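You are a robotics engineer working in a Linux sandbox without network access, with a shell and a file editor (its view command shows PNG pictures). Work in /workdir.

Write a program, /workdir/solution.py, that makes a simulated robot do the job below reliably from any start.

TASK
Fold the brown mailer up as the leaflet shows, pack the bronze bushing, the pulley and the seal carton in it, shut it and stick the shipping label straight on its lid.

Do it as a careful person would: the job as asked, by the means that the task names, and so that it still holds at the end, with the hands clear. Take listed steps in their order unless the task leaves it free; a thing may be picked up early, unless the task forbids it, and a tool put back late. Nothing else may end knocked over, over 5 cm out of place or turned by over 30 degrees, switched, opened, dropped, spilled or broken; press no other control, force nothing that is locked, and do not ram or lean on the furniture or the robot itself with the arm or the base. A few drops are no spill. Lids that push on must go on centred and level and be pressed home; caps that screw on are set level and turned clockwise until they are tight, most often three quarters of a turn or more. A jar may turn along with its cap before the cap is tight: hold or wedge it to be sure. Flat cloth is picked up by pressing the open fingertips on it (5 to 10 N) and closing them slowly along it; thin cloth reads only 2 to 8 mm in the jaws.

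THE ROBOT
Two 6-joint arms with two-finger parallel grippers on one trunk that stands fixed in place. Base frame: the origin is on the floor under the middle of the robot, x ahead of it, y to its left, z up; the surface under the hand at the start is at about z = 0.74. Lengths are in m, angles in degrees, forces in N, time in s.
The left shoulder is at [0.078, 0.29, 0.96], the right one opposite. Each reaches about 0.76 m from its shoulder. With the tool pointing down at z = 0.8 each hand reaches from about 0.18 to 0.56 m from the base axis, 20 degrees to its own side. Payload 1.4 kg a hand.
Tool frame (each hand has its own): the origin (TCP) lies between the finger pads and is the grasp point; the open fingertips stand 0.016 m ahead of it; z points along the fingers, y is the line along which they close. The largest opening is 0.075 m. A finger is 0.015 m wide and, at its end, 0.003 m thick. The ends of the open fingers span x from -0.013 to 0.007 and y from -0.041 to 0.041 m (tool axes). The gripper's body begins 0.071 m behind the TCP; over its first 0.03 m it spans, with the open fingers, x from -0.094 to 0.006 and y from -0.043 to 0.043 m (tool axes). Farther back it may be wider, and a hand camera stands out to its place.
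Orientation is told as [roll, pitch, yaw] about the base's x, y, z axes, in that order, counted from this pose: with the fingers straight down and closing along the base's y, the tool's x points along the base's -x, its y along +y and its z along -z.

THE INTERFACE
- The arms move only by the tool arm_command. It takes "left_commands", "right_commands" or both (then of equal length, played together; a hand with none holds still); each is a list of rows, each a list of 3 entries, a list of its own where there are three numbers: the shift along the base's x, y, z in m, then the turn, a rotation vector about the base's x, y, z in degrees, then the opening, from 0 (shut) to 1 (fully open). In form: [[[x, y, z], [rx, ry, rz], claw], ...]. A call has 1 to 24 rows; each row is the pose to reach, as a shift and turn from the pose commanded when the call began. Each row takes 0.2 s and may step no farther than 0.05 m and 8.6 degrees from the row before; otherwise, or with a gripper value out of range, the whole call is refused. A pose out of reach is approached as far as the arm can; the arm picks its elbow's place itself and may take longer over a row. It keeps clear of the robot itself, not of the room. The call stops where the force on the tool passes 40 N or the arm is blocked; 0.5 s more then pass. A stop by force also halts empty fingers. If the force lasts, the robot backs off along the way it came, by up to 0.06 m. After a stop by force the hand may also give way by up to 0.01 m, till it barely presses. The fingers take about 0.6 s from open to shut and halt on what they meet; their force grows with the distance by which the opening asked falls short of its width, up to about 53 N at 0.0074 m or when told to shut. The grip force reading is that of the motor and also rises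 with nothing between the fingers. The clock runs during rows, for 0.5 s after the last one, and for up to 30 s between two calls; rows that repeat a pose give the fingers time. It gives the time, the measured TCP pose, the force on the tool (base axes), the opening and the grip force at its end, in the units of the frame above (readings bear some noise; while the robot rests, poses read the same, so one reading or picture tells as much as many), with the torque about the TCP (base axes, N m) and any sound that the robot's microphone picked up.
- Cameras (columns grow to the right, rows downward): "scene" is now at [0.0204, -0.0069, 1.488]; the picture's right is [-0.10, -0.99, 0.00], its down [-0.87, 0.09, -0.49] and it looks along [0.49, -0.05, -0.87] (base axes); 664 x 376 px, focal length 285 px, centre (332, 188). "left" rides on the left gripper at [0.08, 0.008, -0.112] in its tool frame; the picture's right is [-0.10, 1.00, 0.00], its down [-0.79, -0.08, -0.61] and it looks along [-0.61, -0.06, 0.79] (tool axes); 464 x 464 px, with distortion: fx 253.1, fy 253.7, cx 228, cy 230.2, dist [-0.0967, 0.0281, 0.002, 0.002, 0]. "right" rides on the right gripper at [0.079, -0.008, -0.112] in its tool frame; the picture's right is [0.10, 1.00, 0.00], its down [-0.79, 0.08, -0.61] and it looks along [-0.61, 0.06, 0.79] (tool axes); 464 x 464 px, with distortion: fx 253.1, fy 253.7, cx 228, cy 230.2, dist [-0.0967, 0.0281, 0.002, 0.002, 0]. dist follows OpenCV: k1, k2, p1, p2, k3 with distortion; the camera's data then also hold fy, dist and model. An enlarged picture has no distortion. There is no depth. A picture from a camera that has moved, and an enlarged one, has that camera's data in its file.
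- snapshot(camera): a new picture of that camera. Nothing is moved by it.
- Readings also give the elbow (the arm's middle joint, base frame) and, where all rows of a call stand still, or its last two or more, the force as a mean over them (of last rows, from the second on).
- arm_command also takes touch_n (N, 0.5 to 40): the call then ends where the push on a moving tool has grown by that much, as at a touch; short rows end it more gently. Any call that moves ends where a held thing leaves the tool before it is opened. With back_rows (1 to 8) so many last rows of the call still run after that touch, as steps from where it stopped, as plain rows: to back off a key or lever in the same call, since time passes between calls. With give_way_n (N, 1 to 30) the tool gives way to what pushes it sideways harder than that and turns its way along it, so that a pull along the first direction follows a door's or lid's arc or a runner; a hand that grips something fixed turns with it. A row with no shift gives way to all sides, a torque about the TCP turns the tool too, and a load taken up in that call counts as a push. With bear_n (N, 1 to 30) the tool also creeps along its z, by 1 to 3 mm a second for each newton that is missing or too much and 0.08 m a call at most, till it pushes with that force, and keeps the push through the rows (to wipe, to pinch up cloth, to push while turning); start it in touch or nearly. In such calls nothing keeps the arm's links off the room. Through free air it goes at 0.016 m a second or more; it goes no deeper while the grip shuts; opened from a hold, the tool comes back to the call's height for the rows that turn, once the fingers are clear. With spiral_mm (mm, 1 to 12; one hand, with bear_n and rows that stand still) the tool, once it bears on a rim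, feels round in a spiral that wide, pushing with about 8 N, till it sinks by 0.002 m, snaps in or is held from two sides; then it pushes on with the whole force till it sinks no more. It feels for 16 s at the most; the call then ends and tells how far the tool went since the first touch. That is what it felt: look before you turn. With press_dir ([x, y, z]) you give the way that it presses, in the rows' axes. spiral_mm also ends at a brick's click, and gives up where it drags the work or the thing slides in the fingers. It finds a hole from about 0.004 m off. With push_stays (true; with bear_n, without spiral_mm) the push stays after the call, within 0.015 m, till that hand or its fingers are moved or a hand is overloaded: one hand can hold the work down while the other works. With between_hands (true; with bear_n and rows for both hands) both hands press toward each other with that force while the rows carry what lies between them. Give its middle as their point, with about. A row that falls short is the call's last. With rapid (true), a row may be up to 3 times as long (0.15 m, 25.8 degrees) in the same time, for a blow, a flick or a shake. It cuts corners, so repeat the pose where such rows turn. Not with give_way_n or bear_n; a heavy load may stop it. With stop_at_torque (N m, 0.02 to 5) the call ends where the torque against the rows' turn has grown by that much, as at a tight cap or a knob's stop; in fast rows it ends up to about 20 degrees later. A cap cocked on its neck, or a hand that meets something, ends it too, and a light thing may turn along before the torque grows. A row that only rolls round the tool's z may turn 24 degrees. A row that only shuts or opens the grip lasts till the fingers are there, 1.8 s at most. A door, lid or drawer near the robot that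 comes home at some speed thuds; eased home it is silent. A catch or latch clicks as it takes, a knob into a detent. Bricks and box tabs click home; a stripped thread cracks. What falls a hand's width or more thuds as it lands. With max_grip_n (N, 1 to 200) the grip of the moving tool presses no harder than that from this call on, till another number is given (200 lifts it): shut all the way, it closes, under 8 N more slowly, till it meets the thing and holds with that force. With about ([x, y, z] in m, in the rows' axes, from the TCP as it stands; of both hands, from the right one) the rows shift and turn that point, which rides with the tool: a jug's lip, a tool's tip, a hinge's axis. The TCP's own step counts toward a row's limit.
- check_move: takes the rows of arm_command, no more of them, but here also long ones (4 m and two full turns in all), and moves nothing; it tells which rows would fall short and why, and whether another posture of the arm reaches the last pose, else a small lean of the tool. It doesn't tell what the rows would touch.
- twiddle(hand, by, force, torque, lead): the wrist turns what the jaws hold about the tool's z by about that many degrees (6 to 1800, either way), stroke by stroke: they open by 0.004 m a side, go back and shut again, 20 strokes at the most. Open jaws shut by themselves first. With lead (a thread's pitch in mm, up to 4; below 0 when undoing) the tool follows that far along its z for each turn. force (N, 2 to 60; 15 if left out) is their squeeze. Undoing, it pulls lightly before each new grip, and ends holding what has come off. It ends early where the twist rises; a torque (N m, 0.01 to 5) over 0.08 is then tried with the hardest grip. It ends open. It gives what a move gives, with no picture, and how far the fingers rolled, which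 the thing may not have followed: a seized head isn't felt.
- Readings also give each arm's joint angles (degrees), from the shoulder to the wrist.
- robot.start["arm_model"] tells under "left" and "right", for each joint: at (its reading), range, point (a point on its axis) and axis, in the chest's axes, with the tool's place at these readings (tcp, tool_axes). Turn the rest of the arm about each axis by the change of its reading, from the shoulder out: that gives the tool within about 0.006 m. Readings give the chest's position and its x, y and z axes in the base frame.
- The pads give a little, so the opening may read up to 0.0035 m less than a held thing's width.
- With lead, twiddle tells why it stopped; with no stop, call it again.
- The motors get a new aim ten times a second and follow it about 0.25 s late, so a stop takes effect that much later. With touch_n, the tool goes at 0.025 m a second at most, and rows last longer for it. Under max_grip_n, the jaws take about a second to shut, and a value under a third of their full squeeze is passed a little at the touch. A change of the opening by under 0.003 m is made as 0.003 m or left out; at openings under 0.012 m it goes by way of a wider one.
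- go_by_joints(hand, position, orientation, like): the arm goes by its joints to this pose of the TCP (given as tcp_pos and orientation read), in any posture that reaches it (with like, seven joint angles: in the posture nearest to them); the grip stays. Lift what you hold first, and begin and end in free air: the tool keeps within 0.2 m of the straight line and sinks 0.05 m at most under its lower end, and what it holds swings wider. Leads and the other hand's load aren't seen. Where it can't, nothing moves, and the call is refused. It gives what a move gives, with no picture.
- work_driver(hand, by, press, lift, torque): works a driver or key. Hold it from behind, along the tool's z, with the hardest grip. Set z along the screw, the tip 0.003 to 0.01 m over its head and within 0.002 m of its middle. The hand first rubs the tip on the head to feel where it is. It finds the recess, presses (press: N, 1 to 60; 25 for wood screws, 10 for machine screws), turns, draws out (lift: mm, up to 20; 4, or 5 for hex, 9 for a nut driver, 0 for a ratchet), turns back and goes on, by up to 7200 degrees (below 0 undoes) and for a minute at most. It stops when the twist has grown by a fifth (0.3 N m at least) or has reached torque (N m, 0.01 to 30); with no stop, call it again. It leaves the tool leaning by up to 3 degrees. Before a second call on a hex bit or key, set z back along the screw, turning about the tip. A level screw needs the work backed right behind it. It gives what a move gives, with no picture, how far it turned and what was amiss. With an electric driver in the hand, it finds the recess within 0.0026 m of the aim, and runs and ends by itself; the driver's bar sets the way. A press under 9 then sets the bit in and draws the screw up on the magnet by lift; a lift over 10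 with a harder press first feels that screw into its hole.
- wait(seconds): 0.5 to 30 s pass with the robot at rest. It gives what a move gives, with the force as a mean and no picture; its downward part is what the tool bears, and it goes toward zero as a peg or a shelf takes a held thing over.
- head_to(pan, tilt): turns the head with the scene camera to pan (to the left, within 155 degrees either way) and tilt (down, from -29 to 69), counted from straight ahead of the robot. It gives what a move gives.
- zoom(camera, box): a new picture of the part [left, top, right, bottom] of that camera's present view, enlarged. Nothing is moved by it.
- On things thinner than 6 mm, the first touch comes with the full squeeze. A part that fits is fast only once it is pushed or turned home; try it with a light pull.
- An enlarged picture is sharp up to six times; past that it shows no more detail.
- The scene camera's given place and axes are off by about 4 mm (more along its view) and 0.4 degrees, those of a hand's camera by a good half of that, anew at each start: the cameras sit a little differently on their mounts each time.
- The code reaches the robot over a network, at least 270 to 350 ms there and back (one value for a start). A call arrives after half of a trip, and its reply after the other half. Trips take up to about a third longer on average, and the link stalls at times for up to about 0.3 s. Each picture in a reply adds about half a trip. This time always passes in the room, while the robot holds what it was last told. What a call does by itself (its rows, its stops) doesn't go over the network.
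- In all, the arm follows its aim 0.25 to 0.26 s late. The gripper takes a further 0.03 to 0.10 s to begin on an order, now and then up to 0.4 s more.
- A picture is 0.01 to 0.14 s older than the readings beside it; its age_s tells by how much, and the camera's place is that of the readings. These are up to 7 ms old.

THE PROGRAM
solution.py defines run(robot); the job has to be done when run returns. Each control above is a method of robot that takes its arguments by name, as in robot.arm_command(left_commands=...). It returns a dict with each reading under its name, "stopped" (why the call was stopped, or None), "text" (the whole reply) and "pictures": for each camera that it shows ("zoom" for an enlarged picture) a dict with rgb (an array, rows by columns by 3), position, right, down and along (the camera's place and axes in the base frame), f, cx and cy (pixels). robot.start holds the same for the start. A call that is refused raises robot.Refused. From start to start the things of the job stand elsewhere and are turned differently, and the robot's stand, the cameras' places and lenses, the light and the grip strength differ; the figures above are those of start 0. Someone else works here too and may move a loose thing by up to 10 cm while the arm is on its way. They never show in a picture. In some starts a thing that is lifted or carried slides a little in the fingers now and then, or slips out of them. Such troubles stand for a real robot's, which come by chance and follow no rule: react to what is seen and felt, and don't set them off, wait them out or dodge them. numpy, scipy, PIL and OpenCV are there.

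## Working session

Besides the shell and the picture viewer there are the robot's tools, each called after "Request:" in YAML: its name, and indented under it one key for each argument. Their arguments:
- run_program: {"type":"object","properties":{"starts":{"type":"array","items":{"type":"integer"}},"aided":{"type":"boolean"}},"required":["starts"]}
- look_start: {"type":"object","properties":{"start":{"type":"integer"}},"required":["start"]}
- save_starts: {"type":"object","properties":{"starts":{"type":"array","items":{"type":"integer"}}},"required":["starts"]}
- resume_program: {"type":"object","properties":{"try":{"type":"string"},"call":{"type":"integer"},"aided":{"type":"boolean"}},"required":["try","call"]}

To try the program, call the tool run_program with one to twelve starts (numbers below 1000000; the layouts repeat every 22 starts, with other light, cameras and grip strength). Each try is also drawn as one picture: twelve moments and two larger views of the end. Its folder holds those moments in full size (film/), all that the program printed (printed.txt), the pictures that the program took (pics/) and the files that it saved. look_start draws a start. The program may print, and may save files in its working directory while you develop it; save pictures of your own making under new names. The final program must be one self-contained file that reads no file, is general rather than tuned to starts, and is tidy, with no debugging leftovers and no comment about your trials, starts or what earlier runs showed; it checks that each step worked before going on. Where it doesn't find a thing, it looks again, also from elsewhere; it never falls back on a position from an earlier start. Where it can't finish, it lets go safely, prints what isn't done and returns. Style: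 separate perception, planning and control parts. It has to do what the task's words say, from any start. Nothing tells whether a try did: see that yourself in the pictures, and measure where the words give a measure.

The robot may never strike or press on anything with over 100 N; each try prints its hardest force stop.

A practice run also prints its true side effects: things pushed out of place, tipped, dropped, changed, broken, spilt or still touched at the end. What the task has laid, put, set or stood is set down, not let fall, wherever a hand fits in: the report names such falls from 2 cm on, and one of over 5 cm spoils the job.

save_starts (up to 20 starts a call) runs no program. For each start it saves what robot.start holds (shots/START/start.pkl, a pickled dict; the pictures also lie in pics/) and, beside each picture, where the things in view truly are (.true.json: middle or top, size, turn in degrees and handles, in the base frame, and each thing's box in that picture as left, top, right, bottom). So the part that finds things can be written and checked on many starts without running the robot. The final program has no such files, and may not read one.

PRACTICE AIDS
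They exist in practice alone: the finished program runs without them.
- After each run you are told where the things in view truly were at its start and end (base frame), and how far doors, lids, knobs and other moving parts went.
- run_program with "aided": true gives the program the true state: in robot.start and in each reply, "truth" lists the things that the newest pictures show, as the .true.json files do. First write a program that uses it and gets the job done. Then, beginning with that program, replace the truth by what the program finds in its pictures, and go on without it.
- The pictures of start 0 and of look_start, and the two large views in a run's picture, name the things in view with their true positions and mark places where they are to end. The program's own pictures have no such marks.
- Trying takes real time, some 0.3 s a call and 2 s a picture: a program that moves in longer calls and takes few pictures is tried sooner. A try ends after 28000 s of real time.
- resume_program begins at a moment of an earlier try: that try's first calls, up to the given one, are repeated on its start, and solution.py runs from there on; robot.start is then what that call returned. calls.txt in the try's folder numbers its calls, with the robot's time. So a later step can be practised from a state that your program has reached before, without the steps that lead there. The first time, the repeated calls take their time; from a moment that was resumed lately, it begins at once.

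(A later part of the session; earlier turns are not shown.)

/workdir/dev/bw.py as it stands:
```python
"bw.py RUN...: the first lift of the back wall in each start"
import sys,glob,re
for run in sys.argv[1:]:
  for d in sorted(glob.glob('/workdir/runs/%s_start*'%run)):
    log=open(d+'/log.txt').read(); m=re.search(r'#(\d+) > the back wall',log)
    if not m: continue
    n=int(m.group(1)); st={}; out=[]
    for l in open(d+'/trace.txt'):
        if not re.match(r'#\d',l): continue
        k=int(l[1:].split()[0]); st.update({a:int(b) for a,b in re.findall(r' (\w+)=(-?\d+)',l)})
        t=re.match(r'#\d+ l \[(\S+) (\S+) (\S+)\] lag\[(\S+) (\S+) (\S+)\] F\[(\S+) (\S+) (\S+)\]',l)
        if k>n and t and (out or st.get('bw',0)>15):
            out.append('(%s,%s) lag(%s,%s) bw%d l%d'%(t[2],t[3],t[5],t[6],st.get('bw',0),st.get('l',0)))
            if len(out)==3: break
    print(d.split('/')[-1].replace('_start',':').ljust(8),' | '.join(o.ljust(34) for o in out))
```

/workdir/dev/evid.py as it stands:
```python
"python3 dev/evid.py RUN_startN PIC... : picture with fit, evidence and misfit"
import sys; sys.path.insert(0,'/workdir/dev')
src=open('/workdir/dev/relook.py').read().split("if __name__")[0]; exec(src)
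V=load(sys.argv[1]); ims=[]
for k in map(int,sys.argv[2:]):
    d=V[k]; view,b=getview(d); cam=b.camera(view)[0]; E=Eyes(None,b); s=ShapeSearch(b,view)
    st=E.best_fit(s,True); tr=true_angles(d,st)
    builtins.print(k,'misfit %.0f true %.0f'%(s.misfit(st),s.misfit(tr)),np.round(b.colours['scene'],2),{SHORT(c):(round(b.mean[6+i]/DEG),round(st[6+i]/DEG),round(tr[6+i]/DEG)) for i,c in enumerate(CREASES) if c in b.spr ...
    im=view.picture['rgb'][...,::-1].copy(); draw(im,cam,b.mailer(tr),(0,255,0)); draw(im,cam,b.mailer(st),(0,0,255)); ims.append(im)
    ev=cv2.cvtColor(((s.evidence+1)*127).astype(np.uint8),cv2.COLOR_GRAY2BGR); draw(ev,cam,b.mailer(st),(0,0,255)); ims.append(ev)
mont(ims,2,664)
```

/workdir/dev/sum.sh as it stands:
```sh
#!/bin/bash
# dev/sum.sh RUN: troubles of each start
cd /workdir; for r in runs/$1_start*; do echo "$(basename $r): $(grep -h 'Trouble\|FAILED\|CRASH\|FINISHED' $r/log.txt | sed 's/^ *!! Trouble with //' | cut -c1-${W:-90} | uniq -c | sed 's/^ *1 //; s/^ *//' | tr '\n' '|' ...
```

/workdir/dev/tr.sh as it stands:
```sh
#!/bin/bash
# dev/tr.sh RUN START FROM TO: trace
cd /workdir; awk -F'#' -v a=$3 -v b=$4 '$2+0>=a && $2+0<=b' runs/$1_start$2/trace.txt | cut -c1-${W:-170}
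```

Request:
run_program:
  starts: [524,518,113,132,232,233,213,231]
  aided: true

```text
start 524: the program ran to its end; ended at 549 s after 227 calls; force stops 0; side effects: none; picture: runs/126_start524/film.png
truly, at the start (base frame, m): brown mailer middle [0.447, 0.017, 0.741], turned -79.0 degrees; bronze bushing middle [0.427, 0.408, 0.749], turned 124.0 degrees; brown mailer inside top [0.451, 0.018, 0.743], turned -79.0 degrees; pulley middle [0.53, 0.365, 0.748], turned 5.0 degrees; seal carton middle [0.561, 0.281, 0.748], turned -6.0 degrees; shipping label middle [0.589, -0.223, 0.815], turned -109.0 degrees; brown mailer right inner wall middle [0.485, -0.173, 0.741], turned to -0.0 degrees (shut 90.0, open 0.0); brown mailer right front ear middle [0.389, -0.109, 0.741], turned to -0.0 degrees (shut 90.0, open 0.0); brown mailer right wall top middle [0.478, -0.14, 0.741], turned to -0.0 degrees (shut 90.0, open 0.0); brown mailer right outer wall middle [0.471, -0.106, 0.741], turned to -0.0 degrees (shut 90.0, open 0.0); label feeder middle [0.634, -0.239, 0.777], turned -109.0 degrees
truly, at the end (base frame, m): brown mailer middle [0.408, 0.055, 0.741], turned -52.0 degrees; bronze bushing middle [0.363, 0.531, 0.749], turned 143.0 degrees; brown mailer inside top [0.411, 0.058, 0.743], turned -52.0 degrees; pulley middle [0.53, 0.365, 0.748], turned 5.0 degrees; seal carton middle [0.426, 0.593, 0.748], turned 17.0 degrees; shipping label middle [0.589, -0.223, 0.815], turned -109.0 degrees; brown mailer left lid wing middle [0.395, 0.179, 0.852], turned to 1.4 degrees (shut 90.0, open 0.0); brown mailer left inner wall middle [0.288, 0.208, 0.742], turned to 0.0 degrees (shut 90.0, open 0.0); brown mailer left wall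 top middle [0.309, 0.181, 0.742], turned to 0.3 degrees (shut 90.0, open 0.0); brown mailer left back ear middle [0.392, 0.18, 0.772], turned to -35.7 degrees (shut 90.0, open 0.0); brown mailer left outer wall middle [0.331, 0.154, 0.742], turned to 0.0 degrees (shut 90.0, open 0.0); brown mailer tuck flap middle [0.473, 0.106, 0.926], turned to 21.3 degrees (shut 90.0, open 0.0); brown mailer left front ear middle [0.293, 0.1, 0.773], turned to -44.2 degrees (shut 90.0, open 0.0)
truly, parts that move: brown mailer right inner wall turns from 90 (shut) to 0 (open) degrees: -0 at the start, -0 to 0.1 on the way, 0 at the end; brown mailer right front ear turns from 90 (shut) to 0 (open) degrees: -0 at the start, -78.3 to 1 on the way, -44.2 at the end; brown mailer right wall top turns from 90 (shut) to 0 (open) degrees: -0 at the start, -0 to 0.2 on the way, 0.1 at the end; brown mailer right outer wall turns from 90 (shut) to 0 (open) degrees: -0 at the start, -0 to 0.6 on the way, -0 at the end; brown mailer left inner wall turns from 90 (shut) to 0 (open) degrees: -0 at the start, -0.1 to -0 on the way, 0 at the end; brown mailer left wall top turns from 90 (shut) to 0 (open) degrees: -0 at the start, -0.1 to 0.3 on the way, 0.3 at the end; brown mailer left front ear turns from 90 (shut) to 0 (open) degrees: -0 at the start, -78.3 to -0 on the way, -44.2 at the end; brown mailer left outer wall turns from 90 (shut) to 0 (open) degrees: -0 at the start, -0.2 to 2.5 on the way, 0 at the end

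start 518: the program ran to its end; ended at 653 s after 279 calls; force stops 0; side effects: none; picture: runs/126_start518/film.png
truly, at the start (base frame, m): brown mailer middle [0.36, -0.035, 0.741], turned 145.0 degrees; bronze bushing middle [0.378, 0.181, 0.749], turned 32.0 degrees; brown mailer inside top [0.357, -0.039, 0.743], turned 145.0 degrees; pulley middle [0.43, 0.25, 0.748], turned -78.0 degrees; seal carton middle [0.493, 0.11, 0.748], turned 172.0 degrees; shipping label middle [0.379, -0.43, 0.815], turned -58.0 degrees; brown mailer back wall middle [0.312, -0.103, 0.741], turned to -0.0 degrees (shut 90.0, open 0.0); brown mailer lid middle [0.265, -0.17, 0.741], turned to -0.0 degrees (shut 90.0, open 0.0); brown mailer left back ear middle [0.405, -0.167, 0.741], turned to 0.0 degrees (shut 90.0, open 0.0); brown mailer right back ear middle [0.221, -0.037, 0.741], turned to 0.0 degrees (shut 90.0, open 0.0); brown mailer left lid wing middle [0.351, -0.23, 0.741], turned to 0.0 degrees (shut 90.0, open 0.0); brown mailer right lid wing middle [0.179, -0.109, 0.741], turned to 0.0 degrees (shut 90.0, open 0.0); brown mailer left outer wall middle [0.462, -0.107, 0.741], turned to -0.0 degrees (shut 90.0, open 0.0); brown mailer right outer wall middle [0.257, 0.036, 0.741], turned to -0.0 degrees (shut 90.0, open 0.0); brown mailer tuck flap middle [0.221, -0.234, 0.741], turned to -0.0 degrees (shut 90.0, open 0.0); brown mailer front wall middle [0.407, 0.032, 0.741], turned to 0.0 degrees (shut 90.0, open 0.0)
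truly, at the end (base frame, m): brown mailer middle [0.391, 0.052, 0.741], turned -58.0 degrees; bronze bushing middle [0.475, 0.515, 0.749], turned 79.0 degrees; brown mailer inside top [0.394, 0.054, 0.743], turned -58.0 degrees; pulley middle [0.31, 0.53, 0.748], turned -25.0 degrees; seal carton middle [0.388, 0.546, 0.748], turned 53.0 degrees; shipping label middle [0.379, -0.43, 0.815], turned -58.0 degrees; label feeder middle [0.42, -0.404, 0.777], turned -58.0 degrees; brown mailer left inner wall middle [0.288, 0.216, 0.742], turned to 0.0 degrees (shut 90.0, open 0.0); brown mailer left lid wing middle [0.388, 0.174, 0.852], turned to 1.1 degrees (shut 90.0, open 0.0); brown mailer left wall top middle [0.306, 0.188, 0.742], turned to 0.2 degrees (shut 90.0, open 0.0); brown mailer left back ear middle [0.387, 0.177, 0.772], turned to -35.8 degrees (shut 90.0, open 0.0); brown mailer left outer wall middle [0.325, 0.158, 0.741], turned to -0.0 degrees (shut 90.0, open 0.0); brown mailer left front ear middle [0.281, 0.108, 0.773], turned to -44.5 degrees (shut 90.0, open 0.0)
truly, parts that move: brown mailer back wall turns from 90 (shut) to 0 (open) degrees: -0 at the start, -0 to 158.2 on the way, 92.7 at the end; brown mailer lid turns from 90 (shut) to 0 (open) degrees: -0 at the start, -40.4 to 12.7 on the way, -19.8 at the end; brown mailer left back ear turns from 90 (shut) to 0 (open) degrees: 0 at the start, -64 to 0.1 on the way, -35.8 at the end; brown mailer right back ear turns from 90 (shut) to 0 (open) degrees: 0 at the start, -68.9 to 1.4 on the way, -38.6 at the end; brown mailer left lid wing turns from 90 (shut) to 0 (open) degrees: 0 at the start, 0 to 6.8 on the way, 1.1 at the end; brown mailer right lid wing turns from 90 (shut)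 to 0 (open) degrees: 0 at the start, 0 to 0.1 on the way, 0.1 at the end; brown mailer left outer wall turns from 90 (shut) to 0 (open) degrees: -0 at the start, -0 to 0.2 on the way, -0 at the end; brown mailer right outer wall turns from 90 (shut) to 0 (open) degrees: -0 at the start, -0 to 0.6 on the way, 0 at the end

start 113: the program ran to its end; ended at 521 s after 218 calls; force stops 1, the hardest at 40 N; side effects: none; picture: runs/126_start113/film.png
truly, at the start (base frame, m): brown mailer middle [0.338, -0.001, 0.741], turned -105.0 degrees; bronze bushing middle [0.548, 0.393, 0.749], turned -131.0 degrees; brown mailer inside top [0.342, -0.002, 0.743], turned -105.0 degrees; pulley middle [0.503, 0.249, 0.748], turned -151.0 degrees; seal carton middle [0.418, 0.375, 0.748], turned 86.0 degrees; shipping label middle [0.409, -0.378, 0.815], turned -92.0 degrees; brown mailer right front ear middle [0.23, -0.088, 0.741], turned to -0.0 degrees (shut 90.0, open 0.0); brown mailer front wall middle [0.258, 0.02, 0.741], turned to 0.0 degrees (shut 90.0, open 0.0); brown mailer right outer wall middle [0.305, -0.122, 0.741], turned to -0.0 degrees (shut 90.0, open 0.0); brown mailer right wall top middle [0.296, -0.156, 0.741], turned to -0.0 degrees (shut 90.0, open 0.0); brown mailer right inner wall middle [0.287, -0.188, 0.741], turned to -0.0 degrees (shut 90.0, open 0.0); brown mailer right back ear middle [0.387, -0.131, 0.741], turned to 0.0 degrees (shut 90.0, open 0.0); brown mailer back wall middle [0.418, -0.023, 0.741], turned to -0.0 degrees (shut 90.0, open 0.0); brown mailer left front ear middle [0.289, 0.129, 0.741], turned to -0.0 degrees (shut 90.0, open 0.0); brown mailer left outer wall middle [0.371, 0.119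, 0.741], turned to -0.0 degrees (shut 90.0, open 0.0); brown mailer right lid wing middle [0.469, -0.146, 0.741], turned to 0.0 degrees (shut 90.0, open 0.0)
truly, at the end (base frame, m): brown mailer middle [0.402, 0.05, 0.742], turned -58.0 degrees; bronze bushing middle [0.548, 0.393, 0.749], turned -131.0 degrees; brown mailer inside top [0.405, 0.052, 0.743], turned -58.0 degrees; pulley middle [0.387, 0.532, 0.748], turned -99.0 degrees; seal carton middle [0.3, 0.546, 0.748], turned 164.0 degrees; shipping label middle [0.409, -0.378, 0.815], turned -92.0 degrees; label feeder middle [0.457, -0.38, 0.777], turned -92.0 degrees; brown mailer left inner wall middle [0.3, 0.214, 0.742], turned to 0.1 degrees (shut 90.0, open 0.0); brown mailer left lid wing middle [0.396, 0.17, 0.853], turned to 1.3 degrees (shut 90.0, open 0.0); brown mailer left wall top middle [0.318, 0.185, 0.742], turned to 0.2 degrees (shut 90.0, open 0.0); brown mailer left back ear middle [0.398, 0.175, 0.772], turned to -34.9 degrees (shut 90.0, open 0.0); brown mailer left outer wall middle [0.336, 0.156, 0.741], turned to -0.0 degrees (shut 90.0, open 0.0); brown mailer left front ear middle [0.292, 0.107, 0.773], turned to -43.9 degrees (shut 90.0, open 0.0)
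truly, parts that move: brown mailer right front ear turns from 90 (shut) to 0 (open) degrees: -0 at the start, -78 to -0 on the way, -43.9 at the end; brown mailer front wall turns from 90 (shut) to 0 (open) degrees: 0 at the start, 0 to 162.7 on the way, 97.1 at the end; brown mailer right outer wall turns from 90 (shut) to 0 (open) degrees: -0 at the start, -0 to 0.5 on the way, 0 at the end; brown mailer right wall top turns from 90 (shut) to 0 (open) degrees: -0 at the start, -0 to 0.4 on the way, 0.4 at the end; brown mailer right inner wall turns from 90 (shut) to 0 (open) degrees: -0 at the start, -0 to 0.2 on the way, 0.2 at the end; brown mailer right back ear turns from 90 (shut) to 0 (open) degrees: 0 at the start, -37.8 to 1.4 on the way, -37.8 at the end; brown mailer back wall turns from 90 (shut) to 0 (open) degrees: -0 at the start, -0 to 157.8 on the way, 93.1 at the end; brown mailer left front ear turns from 90 (shut) to 0 (open) degrees: -0 at the start, -78 to -0 on the way, -43.9 at the end

start 132: the program ran to its end; ended at 564 s after 247 calls; force stops 0; side effects: none; picture: runs/126_start132/film.png
truly, at the start (base frame, m): brown mailer middle [0.463, -0.066, 0.741], turned -105.0 degrees; bronze bushing middle [0.603, 0.104, 0.749], turned 174.0 degrees; brown mailer inside top [0.467, -0.067, 0.743], turned -105.0 degrees; pulley middle [0.301, 0.223, 0.748], turned 62.0 degrees; seal carton middle [0.385, 0.219, 0.748], turned -57.0 degrees; shipping label middle [0.402, -0.423, 0.815], turned -96.0 degrees; brown mailer left front ear middle [0.414, 0.064, 0.741], turned to -0.0 degrees (shut 90.0, open 0.0); brown mailer right front ear middle [0.355, -0.153, 0.741], turned to -0.0 degrees (shut 90.0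, open 0.0); brown mailer front wall middle [0.383, -0.044, 0.741], turned to 0.0 degrees (shut 90.0, open 0.0); brown mailer left outer wall middle [0.496, 0.055, 0.741], turned to -0.0 degrees (shut 90.0, open 0.0); brown mailer left wall top middle [0.505, 0.088, 0.741], turned to -0.0 degrees (shut 90.0, open 0.0); brown mailer right outer wall middle [0.43, -0.187, 0.741], turned to -0.0 degrees (shut 90.0, open 0.0); brown mailer right wall top middle [0.421, -0.22, 0.741], turned to -0.0 degrees (shut 90.0, open 0.0); brown mailer right inner wall middle [0.412, -0.253, 0.741], turned to -0.0 degrees (shut 90.0, open 0.0); brown mailer left inner wall middle [0.514, 0.121, 0.741], turned to -0.0 degrees (shut 90.0, open 0.0); brown mailer right back ear middle [0.512, -0.196, 0.741], turned to 0.0 degrees (shut 90.0, open 0.0)
truly, at the end (base frame, m): brown mailer middle [0.398, 0.042, 0.741], turned -58.0 degrees; bronze bushing middle [0.443, 0.434, 0.749], turned -125.0 degrees; brown mailer inside top [0.401, 0.044, 0.743], turned -58.0 degrees; pulley middle [0.498, 0.491, 0.748], turned 110.0 degrees; seal carton middle [0.378, 0.488, 0.748], turned -18.0 degrees; shipping label middle [0.402, -0.423, 0.815], turned -96.0 degrees; label feeder middle [0.449, -0.428, 0.777], turned -96.0 degrees; brown mailer left inner wall middle [0.296, 0.208, 0.742], turned to -0.0 degrees (shut 90.0, open 0.0); brown mailer left lid wing middle [0.394, 0.163, 0.853], turned to 1.3 degrees (shut 90.0, open 0.0); brown mailer left wall top middle [0.314, 0.179, 0.742], turned to 0.4 degrees (shut 90.0, open 0.0); brown mailer left back ear middle [0.395, 0.168, 0.772], turned to -36.2 degrees (shut 90.0, open 0.0); brown mailer left outer wall middle [0.333, 0.149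, 0.742], turned to 0.0 degrees (shut 90.0, open 0.0); brown mailer left front ear middle [0.288, 0.1, 0.773], turned to -44.6 degrees (shut 90.0, open 0.0)
truly, parts that move: brown mailer left front ear turns from 90 (shut) to 0 (open) degrees: -0 at the start, -78.8 to -0 on the way, -44.6 at the end; brown mailer right front ear turns from 90 (shut) to 0 (open) degrees: -0 at the start, -78.8 to 0.1 on the way, -44.6 at the end; brown mailer front wall turns from 90 (shut) to 0 (open) degrees: 0 at the start, 0 to 163.1 on the way, 97.4 at the end; brown mailer left outer wall turns from 90 (shut) to 0 (open) degrees: -0 at the start, -0 to 2.8 on the way, 0 at the end; brown mailer left wall top turns from 90 (shut) to 0 (open) degrees: -0 at the start, -0 to 0.4 on the way, 0.4 at the end; brown mailer right outer wall turns from 90 (shut) to 0 (open) degrees: -0 at the start, -0 to 0.7 on the way, 0 at the end; brown mailer right wall top turns from 90 (shut) to 0 (open) degrees: -0 at the start, -0 to 0.1 on the way, 0 at the end; brown mailer right inner wall turns from 90 (shut) to 0 (open) degrees: -0 at the start, -0 to -0 on the way, -0 at the end

start 232: the program ran to its end; ended at 783 s after 335 calls; force stops 1, the hardest at 40 N; side effects: none; picture: runs/126_start232/film.png
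truly, at the start (base frame, m): brown mailer middle [0.36, -0.036, 0.741], turned 145.0 degrees; bronze bushing middle [0.378, 0.181, 0.749], turned 32.0 degrees; brown mailer inside top [0.357, -0.039, 0.743], turned 145.0 degrees; pulley middle [0.43, 0.25, 0.748], turned -78.0 degrees; seal carton middle [0.493, 0.109, 0.748], turned 172.0 degrees; shipping label middle [0.379, -0.43, 0.815], turned -58.0 degrees; brown mailer lid middle [0.265, -0.17, 0.741], turned to -0.0 degrees (shut 90.0, open 0.0); brown mailer back wall middle [0.312, -0.104, 0.741], turned to -0.0 degrees (shut 90.0, open 0.0); brown mailer left lid wing middle [0.351, -0.23, 0.741], turned to 0.0 degrees (shut 90.0, open 0.0); brown mailer tuck flap middle [0.22, -0.234, 0.741], turned to -0.0 degrees (shut 90.0, open 0.0); brown mailer left back ear middle [0.405, -0.167, 0.741], turned to 0.0 degrees (shut 90.0, open 0.0); brown mailer right lid wing middle [0.179, -0.109, 0.741], turned to 0.0 degrees (shut 90.0, open 0.0); brown mailer right back ear middle [0.221, -0.037, 0.741], turned to 0.0 degrees (shut 90.0, open 0.0); brown mailer left outer wall middle [0.462, -0.107, 0.741], turned to -0.0 degrees (shut 90.0, open 0.0); brown mailer right outer wall middle [0.257, 0.036, 0.741], turned to -0.0 degrees (shut 90.0, open 0.0); brown mailer left wall top middle [0.491, -0.127, 0.741], turned to -0.0 degrees (shut 90.0, open 0.0)
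truly, at the end (base frame, m): brown mailer middle [0.392, 0.052, 0.742], turned -60.0 degrees; bronze bushing middle [0.408, 0.531, 0.749], turned 79.0 degrees; brown mailer inside top [0.395, 0.054, 0.743], turned -60.0 degrees; pulley middle [0.318, 0.517, 0.748], turned -25.0 degrees; seal carton middle [0.484, 0.5, 0.748], turned 53.0 degrees; shipping label middle [0.379, -0.43, 0.815], turned -58.0 degrees; label feeder middle [0.42, -0.405, 0.777], turned -58.0 degrees; brown mailer left inner wall middle [0.296, 0.22, 0.742], turned to -0.0 degrees (shut 90.0, open 0.0); brown mailer left lid wing middle [0.395, 0.175, 0.852], turned to 1.3 degrees (shut 90.0, open 0.0); brown mailer left wall top middle [0.312, 0.191, 0.742], turned to 0.3 degrees (shut 90.0, open 0.0); brown mailer left back ear middle [0.393, 0.178, 0.772], turned to -35.5 degrees (shut 90.0, open 0.0); brown mailer left outer wall middle [0.33, 0.161, 0.742], turned to -0.0 degrees (shut 90.0, open 0.0); brown mailer left front ear middle [0.284, 0.113, 0.773], turned to -44.6 degrees (shut 90.0, open 0.0)
truly, parts that move: brown mailer lid turns from 90 (shut) to 0 (open) degrees: -0 at the start, -40.2 to 11.2 on the way, -19.9 at the end; brown mailer back wall turns from 90 (shut) to 0 (open) degrees: -0 at the start, -0 to 158.2 on the way, 92.4 at the end; brown mailer left lid wing turns from 90 (shut) to 0 (open) degrees: 0 at the start, -1.4 to 7.2 on the way, 1.3 at the end; brown mailer tuck flap turns from 90 (shut) to 0 (open) degrees: -0 at the start, -0 to 53.7 on the way, 19 at the end; brown mailer left back ear turns from 90 (shut) to 0 (open) degrees: 0 at the start, -63.5 to 0.1 on the way, -35.5 at the end; brown mailer right lid wing turns from 90 (shut) to 0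 (open) degrees: 0 at the start, 0 to 0.1 on the way, 0.1 at the end; brown mailer right back ear turns from 90 (shut) to 0 (open) degrees: 0 at the start, -68.9 to 0.2 on the way, -38.7 at the end; brown mailer left outer wall turns from 90 (shut) to 0 (open) degrees: -0 at the start, -0 to 0.6 on the way, -0 at the end

start 233: the program ran to its end; ended at 577 s after 256 calls; force stops 0; side effects: none; picture: runs/126_start233/film.png
truly, at the start (base frame, m): brown mailer middle [0.472, -0.017, 0.741], turned -102.0 degrees; bronze bushing middle [0.622, 0.334, 0.749], turned 112.0 degrees; brown mailer inside top [0.476, -0.018, 0.743], turned -102.0 degrees; pulley middle [0.439, 0.241, 0.748], turned 146.0 degrees; seal carton middle [0.596, 0.231, 0.748], turned -82.0 degrees; shipping label middle [0.499, -0.423, 0.815], turned -94.0 degrees; brown mailer right front ear middle [0.368, -0.109, 0.741], turned to -0.0 degrees (shut 90.0, open 0.0); brown mailer front wall middle [0.391, 0.001, 0.741], turned to 0.0 degrees (shut 90.0, open 0.0); brown mailer right outer wall middle [0.445, -0.139, 0.741], turned to -0.0 degrees (shut 90.0, open 0.0); brown mailer right wall top middle [0.438, -0.173, 0.741], turned to -0.0 degrees (shut 90.0, open 0.0); brown mailer right inner wall middle [0.43, -0.206, 0.741], turned to -0.0 degrees (shut 90.0, open 0.0); brown mailer left front ear middle [0.417, 0.11, 0.741], turned to -0.0 degrees (shut 90.0, open 0.0); brown mailer right back ear middle [0.527, -0.145, 0.741], turned to 0.0 degrees (shut 90.0, open 0.0); brown mailer back wall middle [0.553, -0.035, 0.741], turned to -0.0 degrees (shut 90.0, open 0.0); brown mailer left outer wall middle [0.499, 0.105, 0.741], turned to -0.0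 degrees (shut 90.0, open 0.0); brown mailer left wall top middle [0.507, 0.139, 0.741], turned to -0.0 degrees (shut 90.0, open 0.0)
truly, at the end (base frame, m): brown mailer middle [0.434, 0.077, 0.741], turned -38.0 degrees; bronze bushing middle [0.365, 0.534, 0.749], turned 107.0 degrees; brown mailer inside top [0.436, 0.08, 0.743], turned -38.0 degrees; pulley middle [0.453, 0.533, 0.748], turned -164.0 degrees; seal carton middle [0.527, 0.397, 0.748], turned -18.0 degrees; shipping label middle [0.499, -0.423, 0.815], turned -94.0 degrees; brown mailer left lid wing middle [0.39, 0.192, 0.853], turned to 1.2 degrees (shut 90.0, open 0.0); label feeder middle [0.547, -0.427, 0.777], turned -94.0 degrees; brown mailer left inner wall middle [0.281, 0.197, 0.742], turned to -0.0 degrees (shut 90.0, open 0.0); brown mailer left back ear middle [0.388, 0.195, 0.772], turned to -35.2 degrees (shut 90.0, open 0.0); brown mailer left wall top middle [0.308, 0.176, 0.742], turned to 0.2 degrees (shut 90.0, open 0.0); brown mailer left outer wall middle [0.335, 0.154, 0.741], turned to -0.0 degrees (shut 90.0, open 0.0); brown mailer tuck flap middle [0.481, 0.137, 0.928], turned to 19.0 degrees (shut 90.0, open 0.0); brown mailer lid middle [0.473, 0.128, 0.853], turned to -16.0 degrees (shut 90.0, open 0.0)
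truly, parts that move: brown mailer right front ear turns from 90 (shut) to 0 (open) degrees: -0 at the start, -68.9 to -0 on the way, -33.6 at the end; brown mailer front wall turns from 90 (shut) to 0 (open) degrees: 0 at the start, 0 to 160.1 on the way, 94.1 at the end; brown mailer right outer wall turns from 90 (shut) to 0 (open) degrees: -0 at the start, -0 to 0.1 on the way, 0 at the end; brown mailer right wall top turns from 90 (shut) to 0 (open) degrees: -0 at the start, -0 to 0.1 on the way, 0.1 at the end; brown mailer right inner wall turns from 90 (shut) to 0 (open) degrees: -0 at the start, -0 to -0 on the way, -0 at the end; brown mailer left front ear turns from 90 (shut) to 0 (open) degrees: -0 at the start, -68.9 to -0 on the way, -33.6 at the end; brown mailer right back ear turns from 90 (shut) to 0 (open) degrees: 0 at the start, -68.3 to 0 on the way, -38.2 at the end; brown mailer back wall turns from 90 (shut) to 0 (open) degrees: -0 at the start, -0.1 to 158 on the way, 90.3 at the end

start 213: the program ran to its end; ended at 541 s after 229 calls; force stops 0; side effects: none; picture: runs/126_start213/film.png
truly, at the start (base frame, m): brown mailer middle [0.461, 0.135, 0.741], turned -95.0 degrees; bronze bushing middle [0.581, 0.303, 0.749], turned 83.0 degrees; brown mailer inside top [0.465, 0.135, 0.743], turned -95.0 degrees; pulley middle [0.745, 0.274, 0.748], turned 18.0 degrees; seal carton middle [0.511, 0.436, 0.748], turned -37.0 degrees; shipping label middle [0.412, -0.253, 0.815], turned -114.0 degrees; brown mailer left front ear middle [0.39, 0.255, 0.741], turned to -0.0 degrees (shut 90.0, open 0.0); brown mailer left wall top middle [0.476, 0.294, 0.741], turned to -0.0 degrees (shut 90.0, open 0.0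); brown mailer right front ear middle [0.369, 0.031, 0.741], turned to -0.0 degrees (shut 90.0, open 0.0); brown mailer left outer wall middle [0.473, 0.26, 0.741], turned to -0.0 degrees (shut 90.0, open 0.0); brown mailer left inner wall middle [0.479, 0.328, 0.741], turned to -0.0 degrees (shut 90.0, open 0.0); brown mailer front wall middle [0.379, 0.143, 0.741], turned to 0.0 degrees (shut 90.0, open 0.0); brown mailer right inner wall middle [0.443, -0.058, 0.741], turned to -0.0 degrees (shut 90.0, open 0.0); brown mailer right wall top middle [0.446, -0.024, 0.741], turned to -0.0 degrees (shut 90.0, open 0.0); brown mailer right outer wall middle [0.449, 0.011, 0.741], turned to -0.0 degrees (shut 90.0, open 0.0); brown mailer left back ear middle [0.553, 0.239, 0.741], turned to 0.0 degrees (shut 90.0, open 0.0)
truly, at the end (base frame, m): brown mailer middle [0.436, 0.074, 0.742], turned -41.0 degrees; bronze bushing middle [0.428, 0.598, 0.749], turned 147.0 degrees; brown mailer inside top [0.439, 0.077, 0.743], turned -41.0 degrees; pulley middle [0.372, 0.531, 0.748], turned 91.0 degrees; seal carton middle [0.511, 0.436, 0.748], turned -37.0 degrees; shipping label middle [0.412, -0.253, 0.815], turned -114.0 degrees; label feeder middle [0.456, -0.273, 0.777], turned -114.0 degrees; brown mailer left lid wing middle [0.401, 0.193, 0.852], turned to 1.2 degrees (shut 90.0, open 0.0); brown mailer left inner wall middle [0.29, 0.2, 0.742], turned to 0.0 degrees (shut 90.0, open 0.0); brown mailer left back ear middle [0.396, 0.193, 0.772], turned to -35.1 degrees (shut 90.0, open 0.0); brown mailer left wall top middle [0.315, 0.178, 0.742], turned to 0.3 degrees (shut 90.0, open 0.0); brown mailer left outer wall middle [0.342, 0.155, 0.741], turned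 to -0.0 degrees (shut 90.0, open 0.0); brown mailer tuck flap middle [0.491, 0.137, 0.927], turned to 20.3 degrees (shut 90.0, open 0.0)
truly, parts that move: brown mailer left front ear turns from 90 (shut) to 0 (open) degrees: -0 at the start, -72 to -0 on the way, -37.6 at the end; brown mailer left wall top turns from 90 (shut) to 0 (open) degrees: -0 at the start, -0 to 0.3 on the way, 0.3 at the end; brown mailer right front ear turns from 90 (shut) to 0 (open) degrees: -0 at the start, -72 to -0 on the way, -37.6 at the end; brown mailer left outer wall turns from 90 (shut) to 0 (open) degrees: -0 at the start, -0 to 2.5 on the way, -0 at the end; brown mailer left inner wall turns from 90 (shut) to 0 (open) degrees: -0 at the start, -0 to -0 on the way, 0 at the end; brown mailer front wall turns from 90 (shut) to 0 (open) degrees: 0 at the start, 0 to 161 on the way, 95.1 at the end; brown mailer right inner wall turns from 90 (shut) to 0 (open) degrees: -0 at the start, -0 to -0 on the way, 0 at the end; brown mailer right wall top turns from 90 (shut) to 0 (open) degrees: -0 at the start, -0 to -0 on the way, -0 at the end

start 231: the program ran to its end; ended at 628 s after 269 calls; force stops 0; side effects: none; picture: runs/126_start231/film.png
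truly, at the start (base frame, m): brown mailer middle [0.482, 0.039, 0.741], turned 132.0 degrees; bronze bushing middle [0.516, 0.287, 0.749], turned 23.0 degrees; brown mailer inside top [0.479, 0.037, 0.743], turned 132.0 degrees; pulley middle [0.554, 0.414, 0.748], turned 35.0 degrees; seal carton middle [0.586, 0.19, 0.748], turned 10.0 degrees; shipping label middle [0.448, -0.339, 0.815], turned -124.0 degrees; label feeder middle [0.488, -0.366, 0.777], turned -124.0 degrees; brown mailer left lid wing middle [0.429, -0.148, 0.741], turned to 0.0 degrees (shut 90.0, open 0.0); brown mailer tuck flap middle [0.301, -0.121, 0.741], turned to -0.0 degrees (shut 90.0, open 0.0); brown mailer right inner wall middle [0.353, 0.184, 0.741], turned to -0.0 degrees (shut 90.0, open 0.0)
truly, at the end (base frame, m): brown mailer middle [0.4, 0.049, 0.742], turned -57.0 degrees; bronze bushing middle [0.32, 0.514, 0.749], turned 56.0 degrees; brown mailer inside top [0.403, 0.051, 0.743], turned -57.0 degrees; pulley middle [0.554, 0.414, 0.748], turned 35.0 degrees; seal carton middle [0.336, 0.595, 0.748], turned 37.0 degrees; shipping label middle [0.448, -0.339, 0.815], turned -124.0 degrees; label feeder middle [0.488, -0.366, 0.777], turned -124.0 degrees; brown mailer left inner wall middle [0.294, 0.212, 0.742], turned to 0.1 degrees (shut 90.0, open 0.0); brown mailer left lid wing middle [0.397, 0.172, 0.852], turned to 1.2 degrees (shut 90.0, open 0.0); brown mailer left wall top middle [0.313, 0.183, 0.742], turned to 0.3 degrees (shut 90.0, open 0.0); brown mailer left back ear middle [0.394, 0.175, 0.772], turned to -35.8 degrees (shut 90.0, open 0.0); brown mailer left outer wall middle [0.332, 0.154, 0.741], turned to -0.0 degrees (shut 90.0, open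 0.0); brown mailer left front ear middle [0.289, 0.104, 0.773], turned to -44.1 degrees (shut 90.0, open 0.0)
truly, parts that move: brown mailer left lid wing turns from 90 (shut) to 0 (open) degrees: 0 at the start, 0 to 7.2 on the way, 1.2 at the end; brown mailer tuck flap turns from 90 (shut) to 0 (open) degrees: -0 at the start, -0 to 55 on the way, 21.3 at the end; brown mailer right inner wall turns from 90 (shut) to 0 (open) degrees: -0 at the start, -0 to 0.6 on the way, 0.6 at the end; brown mailer right wall top turns from 90 (shut) to 0 (open) degrees: -0 at the start, -0 to 0.8 on the way, 0.8 at the end; brown mailer right outer wall turns from 90 (shut) to 0 (open) degrees: -0 at the start, -0 to 0.6 on the way, -0 at the end; brown mailer right front ear turns from 90 (shut) to 0 (open) degrees: -0 at the start, -78.3 to 0.2 on the way, -44.1 at the end; brown mailer right back ear turns from 90 (shut) to 0 (open) degrees: 0 at the start, -38.1 to 1.4 on the way, -38.1 at the end; brown mailer right lid wing turns from 90 (shut) to 0 (open) degrees: 0 at the start, -0.1 to 0 on the way, 0 at the end
```

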